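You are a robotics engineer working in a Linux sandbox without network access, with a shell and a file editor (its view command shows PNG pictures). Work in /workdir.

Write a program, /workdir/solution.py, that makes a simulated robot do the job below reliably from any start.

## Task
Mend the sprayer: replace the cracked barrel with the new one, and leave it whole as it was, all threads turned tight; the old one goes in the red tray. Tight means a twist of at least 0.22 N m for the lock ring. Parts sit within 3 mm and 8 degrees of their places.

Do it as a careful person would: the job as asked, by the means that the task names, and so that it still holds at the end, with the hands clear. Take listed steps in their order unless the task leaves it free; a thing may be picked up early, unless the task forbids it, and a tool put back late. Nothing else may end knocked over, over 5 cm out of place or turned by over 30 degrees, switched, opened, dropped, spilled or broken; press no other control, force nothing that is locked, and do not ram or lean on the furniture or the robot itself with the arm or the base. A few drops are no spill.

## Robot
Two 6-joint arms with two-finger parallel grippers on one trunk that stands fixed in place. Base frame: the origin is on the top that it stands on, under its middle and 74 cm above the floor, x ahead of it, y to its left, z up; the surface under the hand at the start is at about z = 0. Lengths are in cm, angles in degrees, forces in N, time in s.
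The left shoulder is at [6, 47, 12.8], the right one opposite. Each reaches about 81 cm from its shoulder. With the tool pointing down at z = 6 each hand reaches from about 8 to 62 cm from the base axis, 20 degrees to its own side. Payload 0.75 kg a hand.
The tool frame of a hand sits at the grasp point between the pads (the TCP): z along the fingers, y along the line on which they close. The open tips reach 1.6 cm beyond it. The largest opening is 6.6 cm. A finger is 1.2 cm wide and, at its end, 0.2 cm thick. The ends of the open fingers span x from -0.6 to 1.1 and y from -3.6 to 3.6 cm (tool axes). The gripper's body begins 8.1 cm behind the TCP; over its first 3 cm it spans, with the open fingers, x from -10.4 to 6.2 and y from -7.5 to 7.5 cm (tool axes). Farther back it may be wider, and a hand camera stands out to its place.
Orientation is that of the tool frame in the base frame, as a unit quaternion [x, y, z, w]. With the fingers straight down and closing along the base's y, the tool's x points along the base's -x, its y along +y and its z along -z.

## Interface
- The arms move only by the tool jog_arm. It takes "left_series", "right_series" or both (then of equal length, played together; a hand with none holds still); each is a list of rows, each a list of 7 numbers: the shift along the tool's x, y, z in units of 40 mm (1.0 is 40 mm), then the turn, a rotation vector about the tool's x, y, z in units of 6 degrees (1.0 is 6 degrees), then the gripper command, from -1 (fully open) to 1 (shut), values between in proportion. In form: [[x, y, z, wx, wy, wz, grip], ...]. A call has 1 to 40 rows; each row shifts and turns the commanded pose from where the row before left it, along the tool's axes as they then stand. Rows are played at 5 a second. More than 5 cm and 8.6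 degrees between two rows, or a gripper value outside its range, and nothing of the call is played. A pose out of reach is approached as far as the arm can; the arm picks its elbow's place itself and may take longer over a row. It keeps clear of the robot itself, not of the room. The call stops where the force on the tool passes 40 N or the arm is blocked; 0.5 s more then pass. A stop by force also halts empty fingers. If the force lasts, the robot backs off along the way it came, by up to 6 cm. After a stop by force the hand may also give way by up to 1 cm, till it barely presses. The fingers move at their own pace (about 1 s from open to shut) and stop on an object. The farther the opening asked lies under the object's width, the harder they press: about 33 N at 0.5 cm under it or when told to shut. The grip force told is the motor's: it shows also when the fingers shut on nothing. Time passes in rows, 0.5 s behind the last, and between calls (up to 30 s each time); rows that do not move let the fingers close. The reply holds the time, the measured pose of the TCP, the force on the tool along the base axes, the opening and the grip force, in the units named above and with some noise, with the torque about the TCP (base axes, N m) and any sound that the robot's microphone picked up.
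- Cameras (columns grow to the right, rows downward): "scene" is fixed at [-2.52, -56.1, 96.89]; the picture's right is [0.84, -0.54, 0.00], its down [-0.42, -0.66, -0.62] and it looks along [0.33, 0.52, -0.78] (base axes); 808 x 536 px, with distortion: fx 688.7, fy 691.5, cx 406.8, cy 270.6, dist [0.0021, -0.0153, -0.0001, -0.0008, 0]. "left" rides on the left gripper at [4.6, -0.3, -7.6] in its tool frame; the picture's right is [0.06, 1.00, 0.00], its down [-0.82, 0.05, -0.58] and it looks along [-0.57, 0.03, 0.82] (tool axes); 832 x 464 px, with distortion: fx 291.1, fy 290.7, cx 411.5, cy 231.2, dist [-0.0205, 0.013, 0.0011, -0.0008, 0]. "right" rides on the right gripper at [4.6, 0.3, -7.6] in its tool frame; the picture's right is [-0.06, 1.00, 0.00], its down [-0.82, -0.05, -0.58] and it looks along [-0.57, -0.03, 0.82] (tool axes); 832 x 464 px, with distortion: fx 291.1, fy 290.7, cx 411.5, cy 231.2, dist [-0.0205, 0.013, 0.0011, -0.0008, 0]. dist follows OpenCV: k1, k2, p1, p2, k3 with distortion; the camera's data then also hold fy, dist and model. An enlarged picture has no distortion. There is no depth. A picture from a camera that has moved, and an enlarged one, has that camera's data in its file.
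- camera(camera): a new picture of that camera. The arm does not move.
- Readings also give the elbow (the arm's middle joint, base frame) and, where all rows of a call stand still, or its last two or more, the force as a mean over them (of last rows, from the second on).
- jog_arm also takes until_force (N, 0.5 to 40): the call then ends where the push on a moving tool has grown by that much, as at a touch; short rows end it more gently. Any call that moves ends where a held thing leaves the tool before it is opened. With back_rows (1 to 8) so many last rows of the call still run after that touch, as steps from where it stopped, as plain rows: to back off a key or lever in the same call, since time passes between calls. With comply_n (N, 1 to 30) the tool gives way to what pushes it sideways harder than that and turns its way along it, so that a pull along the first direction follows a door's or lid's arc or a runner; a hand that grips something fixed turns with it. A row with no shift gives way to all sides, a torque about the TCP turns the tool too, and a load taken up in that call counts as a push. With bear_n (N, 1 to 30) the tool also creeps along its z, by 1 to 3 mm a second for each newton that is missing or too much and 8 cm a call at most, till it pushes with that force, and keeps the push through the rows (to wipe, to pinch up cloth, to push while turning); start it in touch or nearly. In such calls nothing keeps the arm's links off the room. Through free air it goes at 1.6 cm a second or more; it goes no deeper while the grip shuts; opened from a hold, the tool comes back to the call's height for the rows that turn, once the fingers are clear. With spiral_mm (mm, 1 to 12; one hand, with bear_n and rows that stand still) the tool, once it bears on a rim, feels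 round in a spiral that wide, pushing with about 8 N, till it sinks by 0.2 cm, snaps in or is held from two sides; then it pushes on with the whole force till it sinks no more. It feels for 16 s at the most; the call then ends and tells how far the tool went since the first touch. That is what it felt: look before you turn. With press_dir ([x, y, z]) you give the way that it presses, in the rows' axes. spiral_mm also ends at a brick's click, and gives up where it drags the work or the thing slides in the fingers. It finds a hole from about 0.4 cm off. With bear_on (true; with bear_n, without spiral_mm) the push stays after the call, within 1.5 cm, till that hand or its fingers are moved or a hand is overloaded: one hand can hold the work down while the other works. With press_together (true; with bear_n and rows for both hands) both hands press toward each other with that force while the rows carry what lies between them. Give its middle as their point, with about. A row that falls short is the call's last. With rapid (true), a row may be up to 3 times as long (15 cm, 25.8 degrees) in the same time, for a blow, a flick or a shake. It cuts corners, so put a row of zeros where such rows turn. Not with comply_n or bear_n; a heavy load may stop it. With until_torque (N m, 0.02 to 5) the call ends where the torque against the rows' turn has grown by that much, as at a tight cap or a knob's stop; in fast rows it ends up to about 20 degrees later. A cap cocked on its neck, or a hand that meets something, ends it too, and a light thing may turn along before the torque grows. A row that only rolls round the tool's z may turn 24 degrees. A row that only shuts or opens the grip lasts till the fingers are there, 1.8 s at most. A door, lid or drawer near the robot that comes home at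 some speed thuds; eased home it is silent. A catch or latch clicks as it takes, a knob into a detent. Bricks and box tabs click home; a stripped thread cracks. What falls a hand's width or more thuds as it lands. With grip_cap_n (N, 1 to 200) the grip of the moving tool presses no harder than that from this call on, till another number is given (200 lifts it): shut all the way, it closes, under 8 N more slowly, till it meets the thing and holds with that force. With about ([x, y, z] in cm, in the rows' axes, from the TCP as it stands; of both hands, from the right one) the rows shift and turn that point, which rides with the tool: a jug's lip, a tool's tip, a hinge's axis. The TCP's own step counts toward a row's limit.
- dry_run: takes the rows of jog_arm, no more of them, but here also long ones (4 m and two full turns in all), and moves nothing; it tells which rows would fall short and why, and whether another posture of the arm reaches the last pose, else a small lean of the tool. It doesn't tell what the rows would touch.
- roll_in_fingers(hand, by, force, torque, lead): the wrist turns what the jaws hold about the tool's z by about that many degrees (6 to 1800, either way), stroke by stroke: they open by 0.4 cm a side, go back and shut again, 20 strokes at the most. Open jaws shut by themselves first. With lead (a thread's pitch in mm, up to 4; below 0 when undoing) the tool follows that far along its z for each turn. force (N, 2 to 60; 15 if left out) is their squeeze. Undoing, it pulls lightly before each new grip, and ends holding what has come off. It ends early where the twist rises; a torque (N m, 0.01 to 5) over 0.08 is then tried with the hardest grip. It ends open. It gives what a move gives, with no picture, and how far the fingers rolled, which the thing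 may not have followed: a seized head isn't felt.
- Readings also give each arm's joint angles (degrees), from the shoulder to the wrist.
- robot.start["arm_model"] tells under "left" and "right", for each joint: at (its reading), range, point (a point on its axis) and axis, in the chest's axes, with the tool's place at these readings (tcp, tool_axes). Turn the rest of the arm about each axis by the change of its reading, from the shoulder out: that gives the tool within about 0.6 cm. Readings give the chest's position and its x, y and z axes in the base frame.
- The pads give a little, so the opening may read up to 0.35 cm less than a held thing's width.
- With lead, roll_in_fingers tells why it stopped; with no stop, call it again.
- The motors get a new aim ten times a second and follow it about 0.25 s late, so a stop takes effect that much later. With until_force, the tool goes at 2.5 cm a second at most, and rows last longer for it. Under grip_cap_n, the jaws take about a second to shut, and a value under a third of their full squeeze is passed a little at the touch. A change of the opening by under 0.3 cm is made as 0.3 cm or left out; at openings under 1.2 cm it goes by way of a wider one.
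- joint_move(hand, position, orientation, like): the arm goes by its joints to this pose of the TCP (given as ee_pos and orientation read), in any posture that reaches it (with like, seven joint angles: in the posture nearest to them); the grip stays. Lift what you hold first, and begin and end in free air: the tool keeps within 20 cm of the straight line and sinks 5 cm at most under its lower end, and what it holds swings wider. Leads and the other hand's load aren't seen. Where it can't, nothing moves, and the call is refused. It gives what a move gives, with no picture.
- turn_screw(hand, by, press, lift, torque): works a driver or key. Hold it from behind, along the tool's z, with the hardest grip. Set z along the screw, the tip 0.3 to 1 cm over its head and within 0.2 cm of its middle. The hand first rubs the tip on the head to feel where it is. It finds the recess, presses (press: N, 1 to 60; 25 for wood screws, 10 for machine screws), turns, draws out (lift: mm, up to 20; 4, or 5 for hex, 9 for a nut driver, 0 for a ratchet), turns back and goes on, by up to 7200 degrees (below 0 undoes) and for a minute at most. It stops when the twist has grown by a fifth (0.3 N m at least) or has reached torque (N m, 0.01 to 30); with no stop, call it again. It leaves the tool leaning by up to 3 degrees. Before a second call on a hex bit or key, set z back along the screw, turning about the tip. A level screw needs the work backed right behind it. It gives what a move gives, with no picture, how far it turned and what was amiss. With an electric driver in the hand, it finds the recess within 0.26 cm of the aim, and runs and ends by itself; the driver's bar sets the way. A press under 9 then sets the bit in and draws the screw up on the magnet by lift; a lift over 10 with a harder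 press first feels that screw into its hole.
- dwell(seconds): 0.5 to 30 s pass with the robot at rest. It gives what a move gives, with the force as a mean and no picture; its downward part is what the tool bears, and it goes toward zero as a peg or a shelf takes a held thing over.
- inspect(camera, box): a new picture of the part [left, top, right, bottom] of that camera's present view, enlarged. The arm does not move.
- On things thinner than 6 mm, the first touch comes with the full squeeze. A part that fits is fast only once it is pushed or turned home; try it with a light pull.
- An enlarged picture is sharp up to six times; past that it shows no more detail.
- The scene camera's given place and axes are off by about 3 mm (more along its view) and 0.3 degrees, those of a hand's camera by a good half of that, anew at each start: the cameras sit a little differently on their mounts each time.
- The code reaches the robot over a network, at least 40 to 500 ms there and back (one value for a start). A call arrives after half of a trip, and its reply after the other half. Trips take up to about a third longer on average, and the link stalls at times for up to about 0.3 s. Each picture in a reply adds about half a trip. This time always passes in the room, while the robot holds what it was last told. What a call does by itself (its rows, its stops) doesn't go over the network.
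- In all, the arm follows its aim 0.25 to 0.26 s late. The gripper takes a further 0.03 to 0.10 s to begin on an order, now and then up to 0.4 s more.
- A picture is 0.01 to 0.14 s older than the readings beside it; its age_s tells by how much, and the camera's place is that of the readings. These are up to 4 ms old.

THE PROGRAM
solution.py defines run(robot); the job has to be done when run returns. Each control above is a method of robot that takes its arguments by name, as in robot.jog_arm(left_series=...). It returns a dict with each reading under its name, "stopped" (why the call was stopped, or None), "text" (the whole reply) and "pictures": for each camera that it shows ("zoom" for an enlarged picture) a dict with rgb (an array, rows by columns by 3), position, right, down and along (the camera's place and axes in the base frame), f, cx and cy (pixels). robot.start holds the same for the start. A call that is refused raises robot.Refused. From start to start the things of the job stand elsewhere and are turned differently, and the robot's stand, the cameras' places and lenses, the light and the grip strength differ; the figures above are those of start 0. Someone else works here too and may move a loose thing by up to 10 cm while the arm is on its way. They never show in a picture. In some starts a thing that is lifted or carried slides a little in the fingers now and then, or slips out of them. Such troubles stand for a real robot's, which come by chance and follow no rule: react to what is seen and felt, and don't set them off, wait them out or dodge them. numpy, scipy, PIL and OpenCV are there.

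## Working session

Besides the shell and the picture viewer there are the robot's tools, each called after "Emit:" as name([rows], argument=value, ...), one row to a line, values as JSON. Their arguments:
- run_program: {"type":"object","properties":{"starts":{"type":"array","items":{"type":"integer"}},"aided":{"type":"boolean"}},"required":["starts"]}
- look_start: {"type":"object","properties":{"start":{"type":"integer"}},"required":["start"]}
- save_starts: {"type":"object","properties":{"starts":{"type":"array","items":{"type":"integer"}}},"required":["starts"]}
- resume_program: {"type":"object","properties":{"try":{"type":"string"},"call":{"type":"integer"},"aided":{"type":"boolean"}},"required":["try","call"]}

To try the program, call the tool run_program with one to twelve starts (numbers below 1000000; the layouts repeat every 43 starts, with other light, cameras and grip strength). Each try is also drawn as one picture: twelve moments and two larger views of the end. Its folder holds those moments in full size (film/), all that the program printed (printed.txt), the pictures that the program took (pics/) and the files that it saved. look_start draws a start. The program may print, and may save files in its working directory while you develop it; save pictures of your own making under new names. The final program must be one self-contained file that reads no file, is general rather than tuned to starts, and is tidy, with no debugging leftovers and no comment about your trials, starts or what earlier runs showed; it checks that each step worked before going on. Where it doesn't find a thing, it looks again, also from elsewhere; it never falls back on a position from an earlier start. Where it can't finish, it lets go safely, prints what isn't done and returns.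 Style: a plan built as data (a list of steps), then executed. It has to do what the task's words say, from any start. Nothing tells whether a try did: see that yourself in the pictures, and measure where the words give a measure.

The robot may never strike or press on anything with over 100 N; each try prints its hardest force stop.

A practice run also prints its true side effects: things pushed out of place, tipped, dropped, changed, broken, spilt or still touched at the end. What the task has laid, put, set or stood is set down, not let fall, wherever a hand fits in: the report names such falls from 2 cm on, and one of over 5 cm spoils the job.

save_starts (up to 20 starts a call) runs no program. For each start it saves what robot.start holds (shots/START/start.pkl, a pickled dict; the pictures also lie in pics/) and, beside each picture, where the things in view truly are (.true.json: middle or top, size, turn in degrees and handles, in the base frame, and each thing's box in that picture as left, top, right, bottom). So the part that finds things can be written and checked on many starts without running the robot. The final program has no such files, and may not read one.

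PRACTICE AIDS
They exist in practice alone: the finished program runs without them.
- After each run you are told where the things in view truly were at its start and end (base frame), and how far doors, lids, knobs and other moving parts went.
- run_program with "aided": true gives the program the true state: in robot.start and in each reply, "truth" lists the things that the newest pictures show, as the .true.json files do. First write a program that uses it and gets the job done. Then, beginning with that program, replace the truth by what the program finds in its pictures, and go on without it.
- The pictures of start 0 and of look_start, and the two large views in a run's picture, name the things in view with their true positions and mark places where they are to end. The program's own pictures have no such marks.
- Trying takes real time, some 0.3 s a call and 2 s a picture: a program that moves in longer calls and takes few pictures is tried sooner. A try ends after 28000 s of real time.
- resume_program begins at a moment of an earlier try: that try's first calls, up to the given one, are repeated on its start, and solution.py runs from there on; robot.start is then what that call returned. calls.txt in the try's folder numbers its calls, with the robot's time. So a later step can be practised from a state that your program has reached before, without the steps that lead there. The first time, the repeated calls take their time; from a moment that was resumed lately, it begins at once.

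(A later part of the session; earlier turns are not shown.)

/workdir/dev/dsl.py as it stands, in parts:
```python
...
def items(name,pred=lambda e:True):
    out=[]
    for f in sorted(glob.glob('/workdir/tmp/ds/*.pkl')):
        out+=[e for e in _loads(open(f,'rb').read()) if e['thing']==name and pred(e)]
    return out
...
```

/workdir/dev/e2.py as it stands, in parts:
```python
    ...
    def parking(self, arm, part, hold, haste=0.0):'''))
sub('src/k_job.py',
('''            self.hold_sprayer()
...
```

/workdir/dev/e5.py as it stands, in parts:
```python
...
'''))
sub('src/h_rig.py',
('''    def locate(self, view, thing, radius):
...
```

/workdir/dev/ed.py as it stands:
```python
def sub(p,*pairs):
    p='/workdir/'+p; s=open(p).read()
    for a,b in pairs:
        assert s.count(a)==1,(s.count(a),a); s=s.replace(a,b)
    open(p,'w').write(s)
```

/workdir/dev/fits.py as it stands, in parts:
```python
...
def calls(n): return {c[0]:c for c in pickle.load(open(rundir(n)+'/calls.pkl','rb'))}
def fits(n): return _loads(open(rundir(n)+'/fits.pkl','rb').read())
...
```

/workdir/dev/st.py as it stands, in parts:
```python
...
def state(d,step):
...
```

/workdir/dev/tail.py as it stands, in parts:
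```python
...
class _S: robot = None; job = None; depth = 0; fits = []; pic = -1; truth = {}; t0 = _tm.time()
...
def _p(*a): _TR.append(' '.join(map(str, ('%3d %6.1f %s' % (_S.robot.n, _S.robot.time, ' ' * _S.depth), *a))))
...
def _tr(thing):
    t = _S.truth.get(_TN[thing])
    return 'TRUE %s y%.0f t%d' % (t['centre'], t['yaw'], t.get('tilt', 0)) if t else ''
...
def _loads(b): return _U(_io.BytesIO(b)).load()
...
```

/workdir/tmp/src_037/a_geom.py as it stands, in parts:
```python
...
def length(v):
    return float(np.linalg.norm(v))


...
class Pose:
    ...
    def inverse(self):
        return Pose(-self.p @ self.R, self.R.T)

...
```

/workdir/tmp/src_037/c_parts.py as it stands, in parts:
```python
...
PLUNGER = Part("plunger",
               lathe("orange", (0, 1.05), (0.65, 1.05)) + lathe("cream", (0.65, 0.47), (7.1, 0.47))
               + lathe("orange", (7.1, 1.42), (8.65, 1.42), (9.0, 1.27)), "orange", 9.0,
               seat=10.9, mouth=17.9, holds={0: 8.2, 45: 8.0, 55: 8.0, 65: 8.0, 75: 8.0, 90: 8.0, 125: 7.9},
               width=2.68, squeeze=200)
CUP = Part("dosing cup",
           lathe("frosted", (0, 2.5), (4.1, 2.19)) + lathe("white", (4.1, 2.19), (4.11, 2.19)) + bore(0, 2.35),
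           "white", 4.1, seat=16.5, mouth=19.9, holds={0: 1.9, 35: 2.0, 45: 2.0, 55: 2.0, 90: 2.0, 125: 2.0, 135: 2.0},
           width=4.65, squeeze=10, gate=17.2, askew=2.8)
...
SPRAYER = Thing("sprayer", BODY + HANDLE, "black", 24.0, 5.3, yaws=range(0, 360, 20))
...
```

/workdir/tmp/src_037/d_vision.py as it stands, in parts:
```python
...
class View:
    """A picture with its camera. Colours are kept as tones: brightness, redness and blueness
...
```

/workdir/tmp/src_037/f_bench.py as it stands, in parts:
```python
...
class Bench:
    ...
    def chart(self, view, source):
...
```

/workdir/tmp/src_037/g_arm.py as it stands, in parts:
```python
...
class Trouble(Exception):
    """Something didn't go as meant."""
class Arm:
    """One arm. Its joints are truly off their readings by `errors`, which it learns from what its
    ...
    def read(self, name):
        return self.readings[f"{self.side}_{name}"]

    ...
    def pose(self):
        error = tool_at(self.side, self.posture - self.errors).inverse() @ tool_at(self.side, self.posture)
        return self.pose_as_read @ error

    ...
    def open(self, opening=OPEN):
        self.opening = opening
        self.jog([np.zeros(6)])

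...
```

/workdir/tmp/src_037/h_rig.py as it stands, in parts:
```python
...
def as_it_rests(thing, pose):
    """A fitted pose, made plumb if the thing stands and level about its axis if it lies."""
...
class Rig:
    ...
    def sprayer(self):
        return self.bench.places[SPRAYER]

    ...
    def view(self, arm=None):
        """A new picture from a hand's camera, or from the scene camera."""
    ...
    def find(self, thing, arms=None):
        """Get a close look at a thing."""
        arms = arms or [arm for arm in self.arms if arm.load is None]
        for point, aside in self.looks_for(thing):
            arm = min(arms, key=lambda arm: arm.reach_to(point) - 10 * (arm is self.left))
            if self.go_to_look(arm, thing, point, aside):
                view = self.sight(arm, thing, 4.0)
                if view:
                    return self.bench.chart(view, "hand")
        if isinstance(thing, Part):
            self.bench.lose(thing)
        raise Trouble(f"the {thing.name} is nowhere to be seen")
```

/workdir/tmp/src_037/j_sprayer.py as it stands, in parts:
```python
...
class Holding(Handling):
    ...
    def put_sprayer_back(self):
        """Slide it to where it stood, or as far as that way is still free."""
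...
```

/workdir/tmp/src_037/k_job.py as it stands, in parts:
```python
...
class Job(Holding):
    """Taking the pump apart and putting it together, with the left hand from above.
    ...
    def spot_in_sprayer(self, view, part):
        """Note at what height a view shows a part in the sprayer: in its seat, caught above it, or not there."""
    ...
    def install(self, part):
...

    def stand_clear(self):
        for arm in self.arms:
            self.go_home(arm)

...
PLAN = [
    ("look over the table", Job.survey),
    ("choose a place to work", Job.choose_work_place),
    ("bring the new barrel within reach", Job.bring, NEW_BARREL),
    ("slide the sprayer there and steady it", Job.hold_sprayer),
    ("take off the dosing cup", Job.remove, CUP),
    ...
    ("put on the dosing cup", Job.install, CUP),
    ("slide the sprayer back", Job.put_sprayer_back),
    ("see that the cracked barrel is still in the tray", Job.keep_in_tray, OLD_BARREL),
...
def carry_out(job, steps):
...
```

View /workdir/tmp/v178.png

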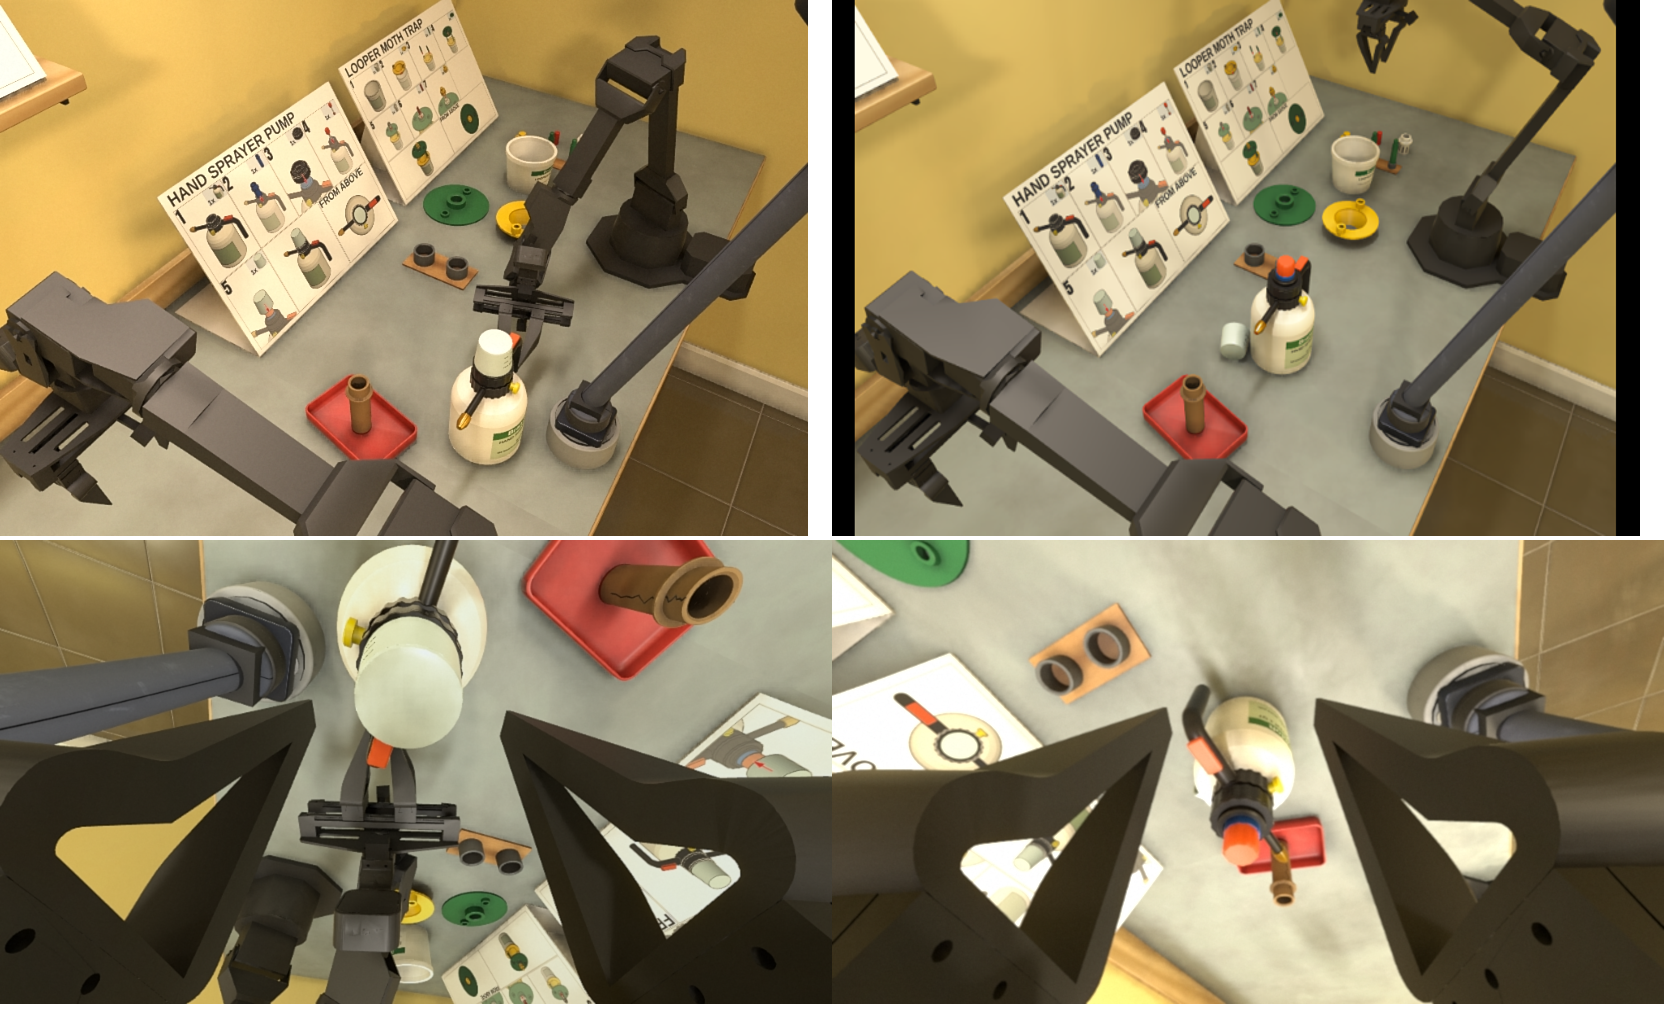

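```bash
cd /workdir; grep -l thud runs/0[23]*/trace.txt | while read f; do echo == $f; grep -B3 thud $f | cut -c1-170 | tail -8; done | head -150; ls runs | wc -l; cat dev/build.py; cat dev/tail.py
```

```text
== runs/031_start148/trace.txt
101  191.1    eases_to 18.00 0.10
103  194.6     bear L [4.00 1.79] 1.55 [28.47 12.21 20.66] w5.31 F[-3.3  5.4 -4.8] tw-0.02 q6 -150.5
104  195.9   park L
105  198.9       NOTE jog_arm ['heard: thud', 'stopped in row 7 (right hand): the held thing left the tool; the commanded pose is now the measured one']
== runs/037_start178/trace.txt
303  520.6   locate red tray m0.78 q0.92 s0.46 [28.78 15.22 -0.06] y75.8 t2.7 TRUE [28.5, 15.5, 1.2] y-103 t0
303  520.6   shift_sprayer <[23.07 -5.68  0.  ] y-88 t0.0>
303  520.6    slide <[23.07 -5.68  0.  ] y-88 t0.0>
307  528.6       NOTE jog_arm ['heard: thud']
162
"""build.py final | build.py [resume=RUN,STEP] [upto=N] [exp=FILE]"""
import sys,glob,pickle
src=''.join(open(f).read() for f in sorted(glob.glob('/workdir/src/*.py')))
o=dict(a.split('=') for a in sys.argv[1:] if '=' in a)
if 'final' not in sys.argv:
    res=None
    if 'resume' in o:
        r,k=o['resume'].split(','); r=r.split('.'); res=(glob.glob('/workdir/runs/%03d_start%s'%(int(r[0]),r[1] if r[1:] else '*'))[0],int(k))
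    src+=f"\nRESUME={res}\nUPTO={o.get('upto')}\n"+open('/workdir/dev/tail.py').read()+(open(o['exp']).read() if 'exp' in o else '')
    if res:
        d=res[0]; print('resume',d.split('/')[-1],'call',pickle.load(open(d+'/points.pkl','rb'))[res[1]][0])
compile(src,'solution.py','exec'); open('/workdir/solution.py','w').write(src); print(src.count('\n'),'lines')


# ======================= development harness (never part of the final program) =======================
import io as _io, pickle as _pk, time as _tm, glob as _gl, traceback as _tb, sys as _sys
np.set_printoptions(precision=2, suppress=True, linewidth=200)
_G = globals()
_THINGS = {t.name: t for t in (SPRAYER, TRAY, OLD_BARREL, NEW_BARREL, RING, PLUNGER, CUP)}
_TN = {SPRAYER: 'hand sprayer', TRAY: 'red tray', OLD_BARREL: 'cracked barrel', NEW_BARREL: 'barrel', RING: 'lock ring', PLUNGER: 'pump plunger', CUP: 'dosing cup'}
class _S: robot = None; job = None; depth = 0; fits = []; pic = -1; truth = {}; t0 = _tm.time()
class _Rec:
    def __init__(s, robot, n0=0):
        s.r = robot; s.start = robot.start; s.Refused = robot.Refused; s.n = n0; s.log = []; s.time = robot.start.get('time', 0)
    def __getattr__(s, name):
        f = getattr(s.r, name)
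        def g(**kw):
            s.n += 1
            try: r = f(**kw)
            except s.Refused as e:
                s.log.append((s.n, name, kw, str(e))); _p('REFUSED', name, e); raise
            s.time = r.get('time', s.time)
            c = {k: v for k, v in r.items() if k != 'pictures'}
            c['pictures'] = {k: {**p, 'rgb': cv2.imencode('.png', np.asarray(p['rgb']), [cv2.IMWRITE_PNG_COMPRESSION, 1])[1]} for k, p in (r.get('pictures') or {}).items()}
            if c['pictures']:
                _S.pic = s.n; _S.truth = {t['name']: t for t in r.get('truth') or []}
            s.log.append((s.n, name, kw, c))
            extra = [l for l in r['text'].split('\n') if l and not l.startswith(('left_', 'right_', 'chest', 'time')) and 'joints allow' not in l and not l.startswith('stops so far')]
            if extra and name not in ('camera', 'inspect'): _p('  NOTE', name, extra)
            return r
        return g
_TR = []
def _p(*a): _TR.append(' '.join(map(str, ('%3d %6.1f %s' % (_S.robot.n, _S.robot.time, ' ' * _S.depth), *a))))
_print = print
def _print2(*a):
    _p('PRINT', *a)
    if not str(a[0]).startswith('done'): _print(*a)
def _f(x):
    if isinstance(x, Pose): return '<%s y%.0f t%.1f>' % (x.p, x.yaw, x.tilt)
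    if isinstance(x, Thing): return x.name
    if isinstance(x, Arm): return x.side[0].upper()
    if isinstance(x, Fit): return 'q%.2f s%.2f %s' % (x.quality, x.share, _f(x.pose))
    if isinstance(x, View): return 'view'
    if isinstance(x, np.ndarray) and len(x) == len(HANDLE_GRASPS): return 'aside %d pitch %d r %.1f' % (x.argmax() // 4 * 15 - 75, (15, 25, 40, 50)[x.argmax() % 4], x.max())
    if isinstance(x, float): return '%.2f' % x
    if isinstance(x, (list, tuple)): return '[' + ' '.join(map(_f, x)) + ']'
    return str(x)
def _trace(cls, name, after=None, enter=True):
    if not hasattr(cls, name): return
    f = getattr(cls, name)
    def g(self, *a, **k):
        if enter: _p(name, *map(_f, ((self,) if isinstance(self, Arm) else ()) + a))
        _S.depth += 1; n = _S.robot.n
        try: r = f(self, *a, **k)
        except Exception as e:
            if not hasattr(e, 'told'):
                _p('TROUBLE', e); e.told = 1
                if not isinstance(e, Trouble): print('BUG', _tb.format_exc())
            raise
        finally: _S.depth -= 1
        if after: after(self, r, _S.robot.n - n, *a, **k)
        return r
    setattr(cls, name, g)
def _state(arm): return '%s w%.2f F%s tw%.2f q6 %.1f' % (arm.pose.p, arm.read('grip_width'), np.array(arm.read('contact_force')), arm.twist, arm.posture[5])
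def _tr(thing):
    t = _S.truth.get(_TN[thing])
    return 'TRUE %s y%.0f t%d' % (t['centre'], t['yaw'], t.get('tilt', 0)) if t else ''
def _mid(thing, pose): return pose(vec(.12, 0, 7.9) if thing is SPRAYER else thing.middle)
_fo = fit_outline
def fit_outline(view, shape, guess, pivot, freedom, radius, others=()):
    r = _fo(view, shape, guess, pivot, freedom, radius, others)
    if not _S.__dict__.get('hunting'): _keep(view, shape, guess, r, others, (pivot, freedom, radius))
    return r
def _keep(view, shape, guess, r, others, args):
    _S.fits.append(dict(n=_S.pic, cam=view.pose, blocked=cv2.imencode('.png', view.blocked_at.clip(0, 255).astype(np.uint8))[1], shape=shape, guess=guess, fit=r, others=others, args=args))
_hunt = Bench.hunt
def _hunt2(self, view, thing, within):
    _S.hunting = True; t = _tm.time()
    try: r = _hunt(self, view, thing, within)
    finally: _S.hunting = False
    _p('hunt', thing.name, _f(r), '%.1fs' % (_tm.time() - t)); _keep(view, self.shape(thing), r.pose, r, self.placed(thing), None); return r
Bench.hunt = _hunt2
for _n in 'survey remove discard install tighten unscrew keep_in_tray put_sprayer_back hold_sprayer take_for find pick_up set_down park bring slide grip_in_sprayer lift_out ring_comes_off eases_to take_handle insert recover look_for stand_afresh put_in_tray give_up let_go_of_sprayer shift_sprayer'.split(): _trace(Job, _n)
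_trace(Job, 'cross', lambda s, r, n, arm, goal: _p('travel', _f(arm), _f(goal), 'off', arm.pose.p - goal.p, '%.1f' % arm.pose.gap(goal)[1], 'q', arm.posture.round()), False)
_trace(Job, 'locate', lambda s, r, n, view, thing, radius, **k: _p('locate', thing.name, 'm%.2f q%.2f s%.2f' % (r.merit, r.quality, r.share), _mid(thing, r.pose), 'y%.1f t%.1f' % (r.pose.yaw, r.pose.tilt), _tr(thing)), False)
def _hold(s, r, n, arm, view, **k):
    F = [f['fit'] for f in _S.fits if f['n'] == _S.pic and f['shape'] is arm.load.shape]; b = min(F, key=lambda f: length(f.pose.p - arm.load_pose.p))
    _p('hold', 'q%.2f s%.2f /%d' % (b.quality, b.share, len(F)), 'foot', arm.hold.p, 'axis', arm.hold.axis * 57.3, 'mid', _mid(arm.load, arm.load_pose), _tr(arm.load), 'h %.2f' % (s.sprayer.inverse() @ arm.load_pose).p[2])
_trace(Job, 'check_hold', _hold, False)
_trace(Job, 'spot_in_sprayer', lambda s, r, n, view, part: _p('spot', part.name, s.bench.fitted.get(part), ' '.join('q%.2f h%.2f t%.0f;' % (f['fit'].quality, s.sprayer.inverse()(f['fit'].pose(part.middle))[2] - part.middle[2], f['fit'].pose.tilt) for f in _S.fits if f['n'] == _S.pic and f['shape'] is part.shape), _tr(part)), False)
_trace(Job, 'is_in_tray', lambda s, r, n, part: _p('in tray', r, s.bench.places[TRAY].inverse()(s.bench.places[part](part.middle))), False)
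_trace(Job, 'tightening_stroke', lambda s, r, n, fr: _p('stroke', r, 'wound %.0f' % s.wound, np.array(fr)), False)
_trace(Job, 'choose_work_place', lambda s, r, n, *a, **k: _p('work place', _f(s.work_place), 'back', s.bench.back.min(), s.bench.back.max()), False)
_trace(Arm, 'learn', lambda s, r, n, *a: _p('errors', _f(s), s.errors), False)
_trace(Arm, 'settle', lambda s, r, n, goal, *a, **k: _p('settle', _f(s), n, 'calls off', s.pose.p - goal.p, '%.1f' % s.pose.gap(goal)[1]), False)
for _n in ('shut', 'open', 'roll', 'bear'): _trace(Arm, _n, (lambda _n: lambda s, r, n, *a, **k: _p(_n, _f(s), _f([x for x in a if not isinstance(x, np.ndarray)]), _f(r), _state(s)))(_n), False)
class _P(_pk.Pickler):
    def persistent_id(s, o):
        if isinstance(o, Thing): return ('thing', o.name)
        if isinstance(o, _Rec): return ('robot', '')
        if isinstance(o, type) and _G.get(o.__name__) is o and o.__module__ == __name__: return ('class', o.__name__)
    def reducer_override(s, o):
        if type(o).__module__ == __name__ and not isinstance(o, type) and hasattr(o, '__dict__'): return (object.__new__, (type(o),), {k: v for k, v in o.__dict__.items() if k not in ('room',)})
        return NotImplemented
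class _U(_pk.Unpickler):
    def persistent_load(s, i): return _THINGS[i[1]] if i[0] == 'thing' else _S.robot if i[0] == 'robot' else _G[i[1]]
def _dumps(o): b = _io.BytesIO(); _P(b).dump(o); return b.getvalue()
def _loads(b): return _U(_io.BytesIO(b)).load()
def run(robot):
    points = {}; _G['print'] = _print2
    if RESUME:
        n, blob = _pk.load(open(RESUME[0] + '/points.pkl', 'rb'))[RESUME[1]]
        _S.robot = _Rec(robot, n); job = _loads(blob); job.bench.redraw()
    else:
        _S.robot = _Rec(robot); job = Job(_S.robot); job.left.readings.pop('pictures', 0); _p('mounts', job.left.mount_error, job.right.mount_error)
    first = RESUME[1] if RESUME else 0
    def marked(k, action):
        def g(job, *a):
            job.left.readings.pop('pictures', 0)
            if k not in points: points[k] = (_S.robot.n, _dumps(job))
            _p('=== STEP', k, PLAN[k][0], 'real %.0f s' % (_tm.time() - _S.t0))
            return getattr(job, action.__name__)(*a) if action.__name__ != 'g' else action(job, *a)
        return g
    try:
        carry_out(job, [(st[0], marked(k, st[1]), *st[2:]) for k, st in enumerate(PLAN)][first:UPTO])
        if 'experiment' in _G: experiment(job)
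    except Exception: print(_tb.format_exc())
    finally:
        _p('END real %.0f s cpu %.0f s' % (_tm.time() - _S.t0, _tm.process_time()))
        open('trace.txt', 'w').write('\n'.join(_TR) + '\n'); _pk.dump(points, open('points.pkl', 'wb')); _pk.dump(_S.robot.log, open('calls.pkl', 'wb')); open('fits.pkl', 'wb').write(_dumps(_S.fits))
```

```bash
cd /workdir/dev; cat > exp_slide.py <<'E'

_mv = Arm.move
def _mv2(self, *a, **k):
    r = _mv(self, *a, **k)
    if self.side == 'right' and self.load is SPRAYER:
        _S.robot.camera(camera='scene')
        _p('after leg', _tr(CUP), _tr(SPRAYER), _tr(PLUNGER))
    return r
Arm.move = _mv2
E
python3 build.py resume=37.178,13 upto=14 exp=exp_slide.py
```

```text
resume 037_start178 call 301
2161 lines
```

Emit:
resume_program(try="037_start178", call=301, aided=true)

```text
start 178: the program ran to its end; ended at 537 s after 14 calls; force stops 0; side effects: none; picture: runs/038_start178/film.png
truly, at the start (base frame, cm): hand sprayer middle [22.9, -5.7, 7.9], turned -87.0 degrees; barrel middle [33.7, 0.7, 5.3], turned -129.0 degrees; dosing cup middle [22.9, -5.6, 18.5], turned -87.0 degrees; lock ring middle [22.9, -5.6, 15.9], turned -87.0 degrees; scrap top [28.5, 15.5, 0.4], turned -103.0 degrees; trap funnel middle [27.9, -40.0, 2.2], turned -90.0 degrees; leaflet middle [60.0, -7.8, 13.3], turned -90.0 degrees; red tray middle [28.5, 15.5, 1.2], turned -103.0 degrees; leaflet middle [62.5, 51.0, 69.3], turned -90.0 degrees
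truly, at the end (base frame, cm): hand sprayer middle [24.6, -4.9, 7.9], turned -87.0 degrees; dosing cup middle [24.6, -4.8, 18.5], turned -88.0 degrees; lock ring middle [24.6, -4.8, 15.9], turned -89.0 degrees; cracked barrel middle [28.3, 15.6, 5.7], turned -57.0 degrees; scrap top [28.5, 15.5, 0.4], turned -103.0 degrees; trap funnel middle [27.9, -40.0, 2.2], turned -90.0 degrees; red tray middle [28.5, 15.5, 1.2], turned -103.0 degrees; trap roof middle [43.4, -40.0, 0.9], turned -90.0 degrees
```

```bash
cd /workdir; cat > solution.py <<'E'
def run(robot):
    for k in range(3):
        r = robot.camera(camera="scene")
        print([(t['name'], t['centre'], t.get('tilt')) for t in r['truth'] if t['name'] in ('dosing cup', 'hand sprayer', 'pump plunger')])
E
```

```text
(no output)
```

Emit:
resume_program(try="037_start178", call=306, aided=true)

```text
start 178: the program ran to its end; ended at 527 s after 3 calls; force stops 0; side effects: hs tank is still touched; picture: runs/039_start178/film.png
truly, at the start (base frame, cm): hand sprayer middle [22.9, -5.7, 7.9], turned -87.0 degrees; barrel middle [33.7, 0.7, 5.3], turned -129.0 degrees; dosing cup middle [22.9, -5.6, 18.5], turned -87.0 degrees; lock ring middle [22.9, -5.6, 15.9], turned -87.0 degrees; scrap top [28.5, 15.5, 0.4], turned -103.0 degrees; trap funnel middle [27.9, -40.0, 2.2], turned -90.0 degrees; leaflet middle [60.0, -7.8, 13.3], turned -90.0 degrees; red tray middle [28.5, 15.5, 1.2], turned -103.0 degrees; leaflet middle [62.5, 51.0, 69.3], turned -90.0 degrees
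truly, at the end (base frame, cm): hand sprayer middle [21.7, -2.1, 8.0], turned -88.0 degrees; dosing cup middle [21.8, -1.9, 18.6], turned -87.0 degrees; lock ring middle [21.7, -1.9, 15.9], turned -89.0 degrees; cracked barrel middle [28.3, 15.6, 5.7], turned -57.0 degrees; scrap top [28.5, 15.5, 0.4], turned -103.0 degrees; red tray middle [28.5, 15.5, 1.2], turned -103.0 degrees; trap funnel middle [27.9, -40.0, 2.2], turned -90.0 degrees; leaflet middle [60.0, -7.8, 13.3], turned -90.0 degrees; trap roof middle [43.4, -40.0, 0.9], turned -90.0 degrees; leaflet middle [62.5, 51.0, 69.3], turned -90.0 degrees
[('hand sprayer', [21.7, -2.1, 8.0], 1), ('dosing cup', [21.8, -1.9, 18.6], 1)]
[('hand sprayer', [21.7, -2.1, 8.0], 1), ('dosing cup', [21.8, -1.9, 18.6], 1)]
[('hand sprayer', [21.7, -2.1, 8.0], 1), ('dosing cup', [21.8, -1.9, 18.6], 1)]
```

Emit:
resume_program(try="037_start178", call=307, aided=true)

```text
start 178: the program ran to its end; ended at 529 s after 3 calls; force stops 0; side effects: hs tank is still touched; picture: runs/040_start178/film.png
truly, at the start (base frame, cm): hand sprayer middle [22.9, -5.7, 7.9], turned -87.0 degrees; barrel middle [33.7, 0.7, 5.3], turned -129.0 degrees; dosing cup middle [22.9, -5.6, 18.5], turned -87.0 degrees; lock ring middle [22.9, -5.6, 15.9], turned -87.0 degrees; scrap top [28.5, 15.5, 0.4], turned -103.0 degrees; trap funnel middle [27.9, -40.0, 2.2], turned -90.0 degrees; leaflet middle [60.0, -7.8, 13.3], turned -90.0 degrees; red tray middle [28.5, 15.5, 1.2], turned -103.0 degrees; leaflet middle [62.5, 51.0, 69.3], turned -90.0 degrees
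truly, at the end (base frame, cm): hand sprayer middle [24.6, -5.0, 8.0], turned -88.0 degrees; barrel middle [24.5, -4.8, 12.7], turned 154.0 degrees; pump plunger middle [24.5, -4.8, 15.5], turned -96.0 degrees; dosing cup middle [31.3, -0.6, 2.3], turned 53.0 degrees; lock ring middle [24.5, -4.8, 15.9], turned -93.0 degrees; cracked barrel middle [28.3, 15.6, 5.7], turned -57.0 degrees; scrap top [28.5, 15.5, 0.4], turned -103.0 degrees; trap funnel middle [27.9, -40.0, 2.2], turned -90.0 degrees; red tray middle [28.5, 15.5, 1.2], turned -103.0 degrees; trap roof middle [43.4, -40.0, 0.9], turned -90.0 degrees; leaflet middle [60.0, -7.8, 13.3], turned -90.0 degrees; trap bucket middle [34.4, -55.0, 4.3], turned -90.0 degrees; leaflet middle [62.5, 51.0, 69.3], turned -90.0 degrees
[('hand sprayer', [24.5, -5.0, 8.0], 1), ('pump plunger', [24.4, -4.8, 15.5], 1), ('dosing cup', [31.3, -0.6, 2.3], 95)]
[('hand sprayer', [24.6, -5.0, 8.0], 1), ('pump plunger', [24.5, -4.8, 15.5], 1), ('dosing cup', [31.3, -0.6, 2.3], 95)]
[('hand sprayer', [24.6, -5.0, 8.0], 1), ('pump plunger', [24.5, -4.8, 15.5], 1), ('dosing cup', [31.3, -0.6, 2.3], 95)]
```

```bash
cd /workdir/dev; cat st.py; cat ../src/d_vision.py
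```

```text
import os,sys
os.environ['OMP_NUM_THREADS']='1'; os.environ['OPENBLAS_NUM_THREADS']='1'
exec(open("load.py").read()); RESUME=UPTO=None
_t=open('tail.py').read(); exec(_t[:_t.index('class _Rec')]); exec('class _Rec: pass'); exec(_t[_t.index('class _P('):_t.index('def run(')])
exec(_t[_t.index("def _f("):_t.index("def _trace(")])
def state(d,step):
    job=_loads(pickle.load(open(d+'/points.pkl','rb'))[step][1])
    for a in job.arms: a.__dict__.setdefault('misses',[])
    b=job.bench
    if np.ndim(b.back)==0:
        b.back=np.full(151,35.); b.redraw()
        for t,p in list(b.places.items()): b.note(t,p)
        if job.first_place: b.back=np.maximum(b.back,job.first_place.p[0]+7.8)
    b.redraw(); return job
def things(d):
    T=[]
    for n,name,kw,r in pickle.load(open(d+'/calls.pkl','rb'))[:14]:
        if not isinstance(r,str): T+=r.get('truth') or []
    return T
def chart_image(b):
    col=np.array([(60,60,60),(170,170,170),(0,0,200),(255,255,255)],np.uint8)
    im=np.ascontiguousarray(cv2.resize(col[b.ground][::-1,::-1],None,fx=3,fy=3,interpolation=cv2.INTER_NEAREST)); return im
def px(p): return (int((75-p[1])*3+1),int((75-p[0])*3+1))


# ---------------------------------------------------------------- seeing

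class View:
    """A picture with its camera. Colours are kept as tones: brightness, redness and blueness
    on a log scale, so that steps between two paints depend little on the light."""

    def __init__(self, picture, correction=Pose()):
        axes = np.array([picture["right"], picture["down"], picture["along"]], float).T
        self.pose = correction @ Pose(picture["position"], Rotation.from_matrix(axes).as_matrix())
        self.focus = vec(picture["f"], picture.get("fy", picture["f"]))
        self.centre = vec(picture["cx"], picture["cy"])
        self.lens = np.array(picture.get("dist", np.zeros(5)), float)
        self.rgb = np.asarray(picture["rgb"])
        self.size = vec(self.rgb.shape[1], self.rgb.shape[0])
        self.blocked_at = np.full(self.rgb.shape[:2], 1e3, np.float32)
        smooth = cv2.GaussianBlur(self.rgb.astype(np.float32), (0, 0), 0.9)
        r, g, b = cv2.split(np.log(smooth + 14))
        self.tones = cv2.merge([0.45 * np.log(smooth.mean(axis=2) + 14), r - g, b - g])

    def bend(self, flat):
        k1, k2, p1, p2, k3 = self.lens
        x, y = flat[..., 0], flat[..., 1]
        rr = np.minimum(x * x + y * y, 4.0)
        gain = 1 + rr * (k1 + rr * (k2 + rr * k3))
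        return np.stack([x * gain + 2 * p1 * x * y + p2 * (rr + 2 * x * x),
                         y * gain + 2 * p2 * x * y + p1 * (rr + 2 * y * y)], axis=-1)

    def project(self, points):
        q = (np.asarray(points, float) - self.pose.p) @ self.pose.R
        flat = (q[..., :2] / np.maximum(q[..., 2:], 0.05)).clip(-4, 4)
        return self.bend(flat) * self.focus + self.centre

    def rays(self, pixels):
        bent = (np.asarray(pixels, float) - self.centre) / self.focus
        flat = bent
        for _ in range(4 if self.lens.any() else 0):
            flat = flat + 0.9 * (bent - self.bend(flat))
        return unit(np.concatenate([flat, np.ones_like(flat[..., :1])], axis=-1) @ self.pose.R.T)

    def scale(self, point):
        """Pixels to the centimetre at that point."""
        return self.focus[0] / max((point - self.pose.p) @ self.pose.axis, 1.0)

    def shows(self, points):
        """Which points are in the picture and not behind the robot."""
        pixels = self.project(points)
        inside = ((pixels > 2) & (pixels < self.size - 3)).all(axis=-1)
        at = np.where(inside[..., None], pixels, 0).astype(int)
        return inside & (np.linalg.norm(points - self.pose.p, axis=-1) < self.blocked_at[at[..., 1], at[..., 0]])

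    def sample(self, pixels):
        """Tones at a table of pixels (rows, columns, 2)."""
        return cv2.remap(self.tones, pixels.astype(np.float32), None, cv2.INTER_LINEAR,
                         borderMode=cv2.BORDER_REPLICATE)

    def block_by_balls(self, balls):
        ranges = np.linalg.norm(balls[:, :3] - self.pose.p, axis=1)
        for k in np.argsort(-ranges):
            centre, radius = balls[k, :3], balls[k, 3]
            if (centre - self.pose.p) @ self.pose.axis > 2 * radius:
                cv2.circle(self.blocked_at, self.project(centre).astype(int).tolist(),
                           int(radius * self.scale(centre)) + 1, float(ranges[k] + radius), -1)

    def block_by_hull(self, points):
        hull = cv2.convexHull(self.project(points).astype(np.int32))
        cv2.fillConvexPoly(self.blocked_at, hull, 0.0)
        cv2.polylines(self.blocked_at, [hull], True, 0.0, int(0.025 * self.focus[0]))


def cast(placed, eye, rays):
    """Depth and paint of what each ray meets first, among (shape, pose) pairs."""
    nearest, paints = np.full(len(rays), np.inf), np.zeros(len(rays), int)
    for shape, pose in placed:
        start, directions = (eye - pose.p) @ pose.R, rays @ pose.R
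        for solid in shape:
            depths = solid.depth(start, directions)
            paints[depths < nearest] = PAINT_NAMES.index(solid.paint)
            nearest = np.minimum(nearest, depths)
    return nearest, paints


class Edges:
    """Where a shape at a pose would show a step of colour in a view, and what step.
    `others` are placed shapes that may hide it or lie behind it."""

    def __init__(self, view, shape, pose, others=(), step=0.25):
        eye, own = view.pose.p, [(shape, pose)]
        outlines = [solid.outline((eye - pose.p) @ pose.R, step) for solid in shape]
        points, along = (np.vstack(column) for column in zip(*outlines))
        world = pose(points)
        reach = np.linalg.norm(world - eye, axis=1)
        front = cast(own, eye, unit(world - eye))[0] > reach - 0.06
        points, along, world, reach = points[front], along[front], world[front], reach[front]
        pixels = view.project(world)
        normals = unit(view.project(world + 0.01 * along @ pose.R.T) - pixels)[:, ::-1] * (-1, 1)
        aside = max(1.5, 0.08 * view.scale(pose.p))
        rays = view.rays(np.vstack([pixels + aside * normals, pixels - aside * normals]))
        depths, paints = (a.reshape(2, -1) for a in cast(own, eye, rays))
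        self.possible = max(1, int((paints[0] != paints[1]).sum()))
        other_depths, other_paints = (a.reshape(2, -1) for a in cast(others, eye, rays))
        other_paints[other_paints == HOLLOW] = PAINT_NAMES.index("black")
        paints = np.where(np.isinf(depths), other_paints, paints)
        keep = (paints[0] != paints[1]) & (other_depths > reach - 0.5).all(axis=0) & view.shows(world)
        self.points, self.pixels, self.normals = points[keep], pixels[keep], normals[keep]
        change = PAINT_TONES[paints[0, keep]] - PAINT_TONES[paints[1, keep]]
        # Shade and gloss weaken steps of brightness.
        self.strength = np.linalg.norm(change * (0.5, 1, 1), axis=1).clip(0.1, 0.6)
        self.strength[(paints[:, keep] == HOLLOW).any(axis=0)] = 0.1
        self.either_way = self.strength < 0.15
        self.change = unit(change)

    def __len__(self):
        return len(self.points)

    @property
    def share(self):
        return min(1.0, len(self) / self.possible)

    def match(self, difference):
        """How well tone differences (edges, cases, 3) agree with the steps that are expected."""
        along = np.einsum("eck,ek->ec", difference, self.change)
        size = np.linalg.norm(difference, axis=2)
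        return np.where(self.either_way[:, None], size, 2 * along - size) / self.strength[:, None]

    def best_shift(self, view, radius):
        """The shift of the whole outline, within `radius` pixels, that fits the picture best."""
        gap = max(1.5, radius / 9)
        line = gap * np.arange(-int(radius / gap + 0.01), int(radius / gap + 0.01) + 1)
        shifts = np.stack(np.meshgrid(line, line), axis=-1).reshape(-1, 2)
        at, out = self.pixels[:, None] + shifts, (gap + 0.5) * self.normals[:, None]
        match = (2 * self.match(view.sample(at + out) - view.sample(at - out))).clip(0, 1)
        scores = np.average(match, axis=0, weights=self.strength)
        return shifts[scores.argmax()], float(scores.max())

    def offsets(self, view, radius, width):
        """For each point, how far along its normal the likeliest step lies, and how clear it is."""
        gap = width / 3
        count = int(radius / gap) + 1
        line = np.arange(-count - 3, count + 4) * gap
        tones = view.sample(self.pixels[:, None] + line[:, None] * self.normals[:, None])
        line = line[3:-3]
        broad = self.match(tones[:, 6:] - tones[:, :-6])
        sharp = self.match(tones[:, 4:-2] - tones[:, 2:-4])
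        liking = np.sqrt(broad.clip(0, 1) * sharp.clip(0, None)) * np.exp(-0.5 * (line / radius) ** 2)
        best = liking[:, 1:-1].argmax(axis=1) + 1
        rows = np.arange(len(self))
        before, peak, after = (sharp[rows, best + k] for k in (-1, 0, 1))
        nudge = (0.5 * (after - before) / np.maximum(2 * peak - before - after, 1e-6)).clip(-1, 1)
        return line[best] + gap * nudge, (2.5 * broad[rows, best]).clip(0, 1)


class Fit:
    """A pose found in a picture: `share` of the outline is in sight, `quality` of that is borne out.
    `support` also counts how long that outline is."""

    def __init__(self, pose, quality=0.0, share=0.0, count=0):
        self.pose, self.quality, self.share = pose, quality, share
        self.merit = quality * min(1.0, 0.4 + share)
        self.support = (quality - 0.3) * count

    def __bool__(self):
        return bool(self.merit > 0.5 and self.share > 0.3)


NO_FIT = Fit(Pose())


def fit_outline(view, shape, guess, pivot, freedom, radius, others=()):
    """Draw a shape's outline onto the picture's edges, from a guess that may be `radius` off.
    `freedom` is how far the guess is trusted: level shift, height, tilt and yaw about `pivot`."""
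    level, height, tilt, yaw = freedom
    trust = np.diag(1 / vec(level, level, height, tilt, tilt, yaw) ** 2)

    def posed(x):
        R = turn(x[3:])
        return Pose(pivot + x[:3] + R @ (guess.p - pivot), R @ guess.R)

    x = np.zeros(6)
    stages = [("shift", radius)] + [("shift", radius / 3)] * (radius > 2) + [("draw", r) for r in (3, 2, 1.4, 1)]
    for kind, reach in stages:
        edges = Edges(view, shape, posed(x), others)
        if len(edges) < 12:
            return Fit(posed(x))
        scale = view.scale(posed(x)(edges.points).mean(axis=0))
        tight = max(1.2, 0.07 * scale)
        if kind == "shift":
            shift = edges.best_shift(view, reach * scale)[0]
            offsets, clear = edges.normals @ shift, np.ones(len(edges))
            noise, softnesses = 0.15 * reach * scale, [1e3]
        else:
            offsets, clear = edges.offsets(view, 2 * reach * tight, max(1.5, 0.05 * scale))
            noise, softnesses = 0.5 * reach * tight, np.geomspace(2, 0.7, 5) * reach * tight
        goals = edges.pixels + offsets[:, None] * edges.normals

        def misses(x):
            return ((goals - view.project(posed(x)(edges.points))) * edges.normals).sum(axis=1)

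        miss = misses(x)
        slope = np.array([(miss - misses(x + 0.01 * e)) / 0.01 for e in np.eye(6)]).T
        for round_, softness in enumerate(softnesses):
            left = miss - slope @ change if round_ else miss
            weight = clear / (1 + (left / softness) ** 2) ** 2 * 30 / len(edges) / noise ** 2
            change = np.linalg.solve(slope.T @ (weight[:, None] * slope) + trust,
                                     slope.T @ (weight * miss) - trust @ x)
        x = x + change
    borne = clear * (np.abs(misses(x)) < 1.3 * tight)
    return Fit(posed(x), float(np.average(borne, weights=edges.strength + 0.2)), edges.share, len(edges))
```

```bash
cd /workdir/dev; cat > r41.py <<'E'
exec(open('st.py').read())
import glob
for d in sorted(glob.glob('../runs/03[567]_start*')):
    try:
        job=state(d,14); C={c[0]:c for c in pickle.load(open(d+'/calls.pkl','rb'))}
        n14=pickle.load(open(d+'/points.pkl','rb'))[14][0]
    except Exception as e: print(d,e); continue
    F=[f for f in _loads(open(d+'/fits.pkl','rb').read()) if f['n']==n14]
    f=F[-1]; side,pic=list(C[n14][3]['pictures'].items())[0]
    pic=dict(pic,rgb=cv2.imdecode(pic['rgb'],1))
    v=View(pic); v.blocked_at=cv2.imdecode(f['blocked'],0).astype(np.float32); v.blocked_at[v.blocked_at==255]=1e3
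    b=max((f['fit'] for f in F),key=lambda x:x.merit)
    v.pose=f['cam']; job.bench.places[SPRAYER]=as_it_rests(SPRAYER,b.pose)
    out=[]
    _fo=fit_outline
    def fit_outline(*a):
        r=_fo(*a); out.append('q%.2f s%.2f h%.2f t%.1f'%(r.quality,r.share,job.sprayer.inverse()(r.pose(CUP.middle))[2]-CUP.middle[2],r.pose.tilt)); return r
    job.spot_in_sprayer(v,CUP); fit_outline=_fo
    print(d[8:],side,'dist %.0f'%length((v.pose.p-b.pose.p)[:2]),'Q%.2f'%b.quality,job.bench.fitted.get(CUP),out[:3])
E
python3 r41.py
```

```text
035_start27 right dist 22 Q0.90 16.5 ['q0.98 s1.00 h16.48 t1.0', 'q0.98 s1.00 h16.53 t0.9', 'q0.36 s1.00 h18.36 t6.7']
035_start55 right dist 17 Q0.92 16.5 ['q0.94 s1.00 h16.58 t0.9', 'q0.92 s1.00 h16.63 t0.8', 'q0.91 s1.00 h16.86 t0.6']
035_start58 right dist 16 Q0.96 16.5 ['q0.99 s1.00 h16.55 t0.5', 'q0.99 s1.00 h16.58 t0.6', 'q0.29 s1.00 h17.85 t5.5']
035_start59 right dist 23 Q0.96 16.5 ['q0.98 s1.00 h16.51 t0.2', 'q0.98 s1.00 h16.56 t0.2', 'q0.37 s1.00 h18.67 t1.4']
035_start63 right dist 16 Q0.95 16.5 ['q0.95 s1.00 h16.54 t0.4', 'q0.96 s1.00 h16.58 t0.3', 'q0.98 s1.00 h16.62 t0.3']
035_start64 right dist 17 Q0.95 16.5 ['q0.99 s1.00 h16.59 t0.9', 'q0.99 s1.00 h16.64 t0.9', 'q0.99 s1.00 h16.67 t0.8']
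035_start66 right dist 18 Q0.97 16.5 ['q0.98 s1.00 h16.53 t0.3', 'q0.98 s1.00 h16.58 t0.4', 'q0.95 s1.00 h16.64 t0.5']
035_start67 right dist 17 Q0.96 16.5 ['q0.99 s1.00 h16.54 t0.4', 'q0.99 s1.00 h16.58 t0.4', 'q0.99 s1.00 h16.64 t0.5']
035_start68 right dist 17 Q0.91 16.5 ['q0.98 s1.00 h16.53 t0.2', 'q0.97 s1.00 h16.56 t0.1', 'q0.98 s1.00 h16.61 t0.2']
035_start69 right dist 17 Q0.90 16.5 ['q0.95 s1.00 h16.62 t0.3', 'q0.97 s1.00 h16.66 t0.3', 'q0.48 s1.00 h17.74 t4.6']
035_start70 right dist 22 Q0.94 16.5 ['q0.98 s1.00 h16.50 t0.6', 'q0.99 s1.00 h16.55 t0.6', 'q0.40 s1.00 h18.15 t9.6']
035_start73 right dist 18 Q0.88 16.5 ['q0.93 s1.00 h16.53 t0.6', 'q0.93 s1.00 h16.58 t0.5', 'q0.91 s1.00 h16.62 t0.5']
036_start106 right dist 16 Q0.97 16.5 ['q0.95 s1.00 h16.55 t0.2', 'q0.97 s1.00 h16.59 t0.2', 'q0.57 s1.00 h17.22 t7.0']
036_start107 right dist 17 Q0.94 16.5 ['q0.97 s1.00 h16.54 t0.7', 'q0.96 s1.00 h16.56 t0.6', 'q0.30 s1.00 h18.32 t1.7']
036_start108 right dist 18 Q0.96 16.5 ['q0.98 s1.00 h16.55 t0.1', 'q1.00 s1.00 h16.59 t0.1', 'q1.00 s1.00 h16.63 t0.2']
036_start109 right dist 18 Q0.95 16.5 ['q1.00 s1.00 h16.52 t0.3', 'q1.00 s1.00 h16.56 t0.4', 'q0.99 s1.00 h16.61 t0.4']
036_start110 right dist 17 Q0.95 16.5 ['q0.97 s1.00 h16.55 t0.2', 'q0.97 s1.00 h16.59 t0.4', 'q0.97 s1.00 h16.63 t0.3']
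036_start111 right dist 17 Q0.91 16.5 ['q0.97 s1.00 h16.55 t0.2', 'q0.97 s1.00 h16.58 t0.1', 'q0.96 s1.00 h16.62 t0.0']
036_start112 right dist 17 Q0.92 16.5 ['q0.93 s1.00 h16.55 t0.5', 'q0.92 s1.00 h16.59 t0.5', 'q0.36 s1.00 h17.93 t1.7']
036_start113 right dist 23 Q0.93 16.5 ['q0.92 s1.00 h16.49 t0.7', 'q0.92 s1.00 h16.55 t0.6', 'q0.37 s1.00 h18.25 t8.8']
036_start114 right dist 16 Q0.96 16.5 ['q0.99 s1.00 h16.52 t0.1', 'q0.99 s1.00 h16.55 t0.1', 'q0.37 s1.00 h18.52 t5.3']
036_start115 right dist 17 Q0.95 16.5 ['q0.96 s1.00 h16.52 t0.4', 'q0.96 s1.00 h16.57 t0.5', 'q0.95 s1.00 h16.63 t0.5']
036_start116 right dist 17 Q0.90 16.5 ['q0.99 s1.00 h16.52 t0.6', 'q0.99 s1.00 h16.56 t0.5', 'q0.99 s1.00 h16.60 t0.6']
036_start117 right dist 23 Q0.95 16.5 ['q0.98 s1.00 h16.57 t0.7', 'q0.98 s1.00 h16.61 t0.6', 'q0.27 s1.00 h18.39 t5.7']
037_start109 right dist 18 Q0.96 16.5 ['q1.00 s1.00 h16.54 t0.2', 'q1.00 s1.00 h16.57 t0.2', 'q1.00 s1.00 h16.62 t0.3']
037_start152 right dist 17 Q0.96 16.5 ['q0.99 s1.00 h16.51 t0.2', 'q0.99 s1.00 h16.55 t0.2', 'q0.99 s1.00 h16.59 t0.3']
037_start160 right dist 23 Q0.97 16.5 ['q0.98 s1.00 h16.54 t0.2', 'q0.98 s1.00 h16.58 t0.2', 'q0.25 s1.00 h18.33 t6.1']
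037_start174 right dist 17 Q0.97 16.5 ['q0.98 s1.00 h16.59 t2.3', 'q0.98 s1.00 h16.62 t2.2', 'q0.43 s1.00 h17.59 t3.2']
037_start176 right dist 17 Q0.96 16.5 ['q0.95 s1.00 h16.67 t1.1', 'q0.95 s1.00 h16.71 t1.0', 'q0.95 s1.00 h16.75 t1.0']
037_start177 right dist 23 Q0.94 16.5 ['q0.98 s1.00 h16.49 t0.3', 'q0.98 s1.00 h16.54 t0.3', 'q0.37 s1.00 h18.41 t6.4']
037_start178 right dist 18 Q0.75 None ['q0.36 s0.98 h15.91 t7.6', 'q0.35 s1.00 h17.33 t6.6', 'q0.36 s1.00 h18.01 t3.7']
037_start180 right dist 18 Q0.97 16.5 ['q0.95 s1.00 h16.53 t0.4', 'q0.96 s1.00 h16.58 t0.4', 'q0.93 s1.00 h16.64 t0.4']
037_start181 right dist 17 Q0.92 16.5 ['q0.96 s1.00 h16.62 t0.7', 'q0.97 s1.00 h16.67 t0.7', 'q0.55 s1.00 h17.32 t7.0']
037_start182 right dist 18 Q0.96 16.5 ['q0.96 s1.00 h16.64 t1.4', 'q0.96 s1.00 h16.69 t1.3', 'q0.96 s1.00 h16.74 t1.3']
037_start189 right dist 17 Q0.95 16.5 ['q0.99 s1.00 h16.51 t0.4', 'q0.99 s1.00 h16.54 t0.5', 'q0.99 s1.00 h16.58 t0.4']
037_start191 right dist 17 Q0.91 16.5 ['q0.93 s1.00 h16.54 t0.3', 'q0.93 s1.00 h16.58 t0.3', 'q0.92 s1.00 h16.63 t0.3']
```

```bash
cd /workdir/dev; python3 - <<'E'
from ed import sub
sub('src/h_rig.py',('''        """Get a close look at a thing."""''','''        """Get a close look at a thing. Returns the view."""'''),
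('''                    return self.bench.chart(view, "hand")
''','''                    self.bench.chart(view, "hand")
                    return view
'''))
sub('src/k_job.py',('''    def stand_clear(self):
''','''    def hand_back(self):
        """Slide the sprayer back with its cup on. If the cup is jolted off, the next attempt puts it on again."""
        self.install(CUP)
        self.put_sprayer_back()
        self.spot_in_sprayer(self.find(SPRAYER, [self.right]), CUP)
        if abs(self.bench.fitted.get(CUP, 0) - CUP.seat) > 0.5:
            raise Trouble("the dosing cup has come off")

    def stand_clear(self):
'''),('("slide the sprayer back", Job.put_sprayer_back),','("slide the sprayer back and see that it is whole", Job.hand_back),'))
E
cat > exp_back.py <<'E'

def experiment(job):
    carry_out(job, PLAN[13:])
E
python3 build.py resume=37.178,14 upto=14 exp=exp_back.py
```

```text
resume 037_start178 call 311
2164 lines
```

Emit:
resume_program(try="037_start178", call=311, aided=true)

```text
start 178: the program ran to its end; ended at 777 s after 124 calls; force stops 0; side effects: hs cup is still touched; picture: runs/041_start178/film.png
truly, at the start (base frame, cm): hand sprayer middle [22.9, -5.7, 7.9], turned -87.0 degrees; barrel middle [33.7, 0.7, 5.3], turned -129.0 degrees; dosing cup middle [22.9, -5.6, 18.5], turned -87.0 degrees; lock ring middle [22.9, -5.6, 15.9], turned -87.0 degrees; scrap top [28.5, 15.5, 0.4], turned -103.0 degrees; trap funnel middle [27.9, -40.0, 2.2], turned -90.0 degrees; leaflet middle [60.0, -7.8, 13.3], turned -90.0 degrees; red tray middle [28.5, 15.5, 1.2], turned -103.0 degrees; leaflet middle [62.5, 51.0, 69.3], turned -90.0 degrees
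truly, at the end (base frame, cm): hand sprayer middle [13.8, 6.6, 7.9], turned -85.0 degrees; barrel middle [13.7, 6.8, 12.6], turned 156.0 degrees; pump plunger middle [13.8, 6.8, 15.4], turned -94.0 degrees; dosing cup middle [27.8, 47.8, 32.5], turned 19.0 degrees; lock ring middle [13.8, 6.8, 15.9], turned -90.0 degrees; cracked barrel middle [28.3, 15.6, 5.7], turned -57.0 degrees; scrap top [28.5, 15.5, 0.4], turned -103.0 degrees; trap bucket middle [34.4, -55.0, 4.3], turned -90.0 degrees; trap funnel middle [27.9, -40.0, 2.2], turned -90.0 degrees; trap roof middle [43.4, -40.0, 0.9], turned -90.0 degrees; lure basket middle [28.9, -72.5, 2.2], turned -90.0 degrees; leaflet middle [61.5, -55.0, 13.3], turned -90.0 degrees
slide the sprayer back and see that it is whole: the dosing cup has come off
slide the sprayer back and see that it is whole: the dosing cup is out of the hands' reach
slide the sprayer back and see that it is whole: the dosing cup didn't come to rest
slide the sprayer back and see that it is whole: the dosing cup didn't come to rest
slide the sprayer back and see that it is whole: the dosing cup didn't come to rest
slide the sprayer back and see that it is whole: the dosing cup didn't come to rest
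while letting go: the dosing cup didn't come to rest
not done: slide the sprayer back and see that it is whole; see that the cracked barrel is still in the tray; take the hands clear
```

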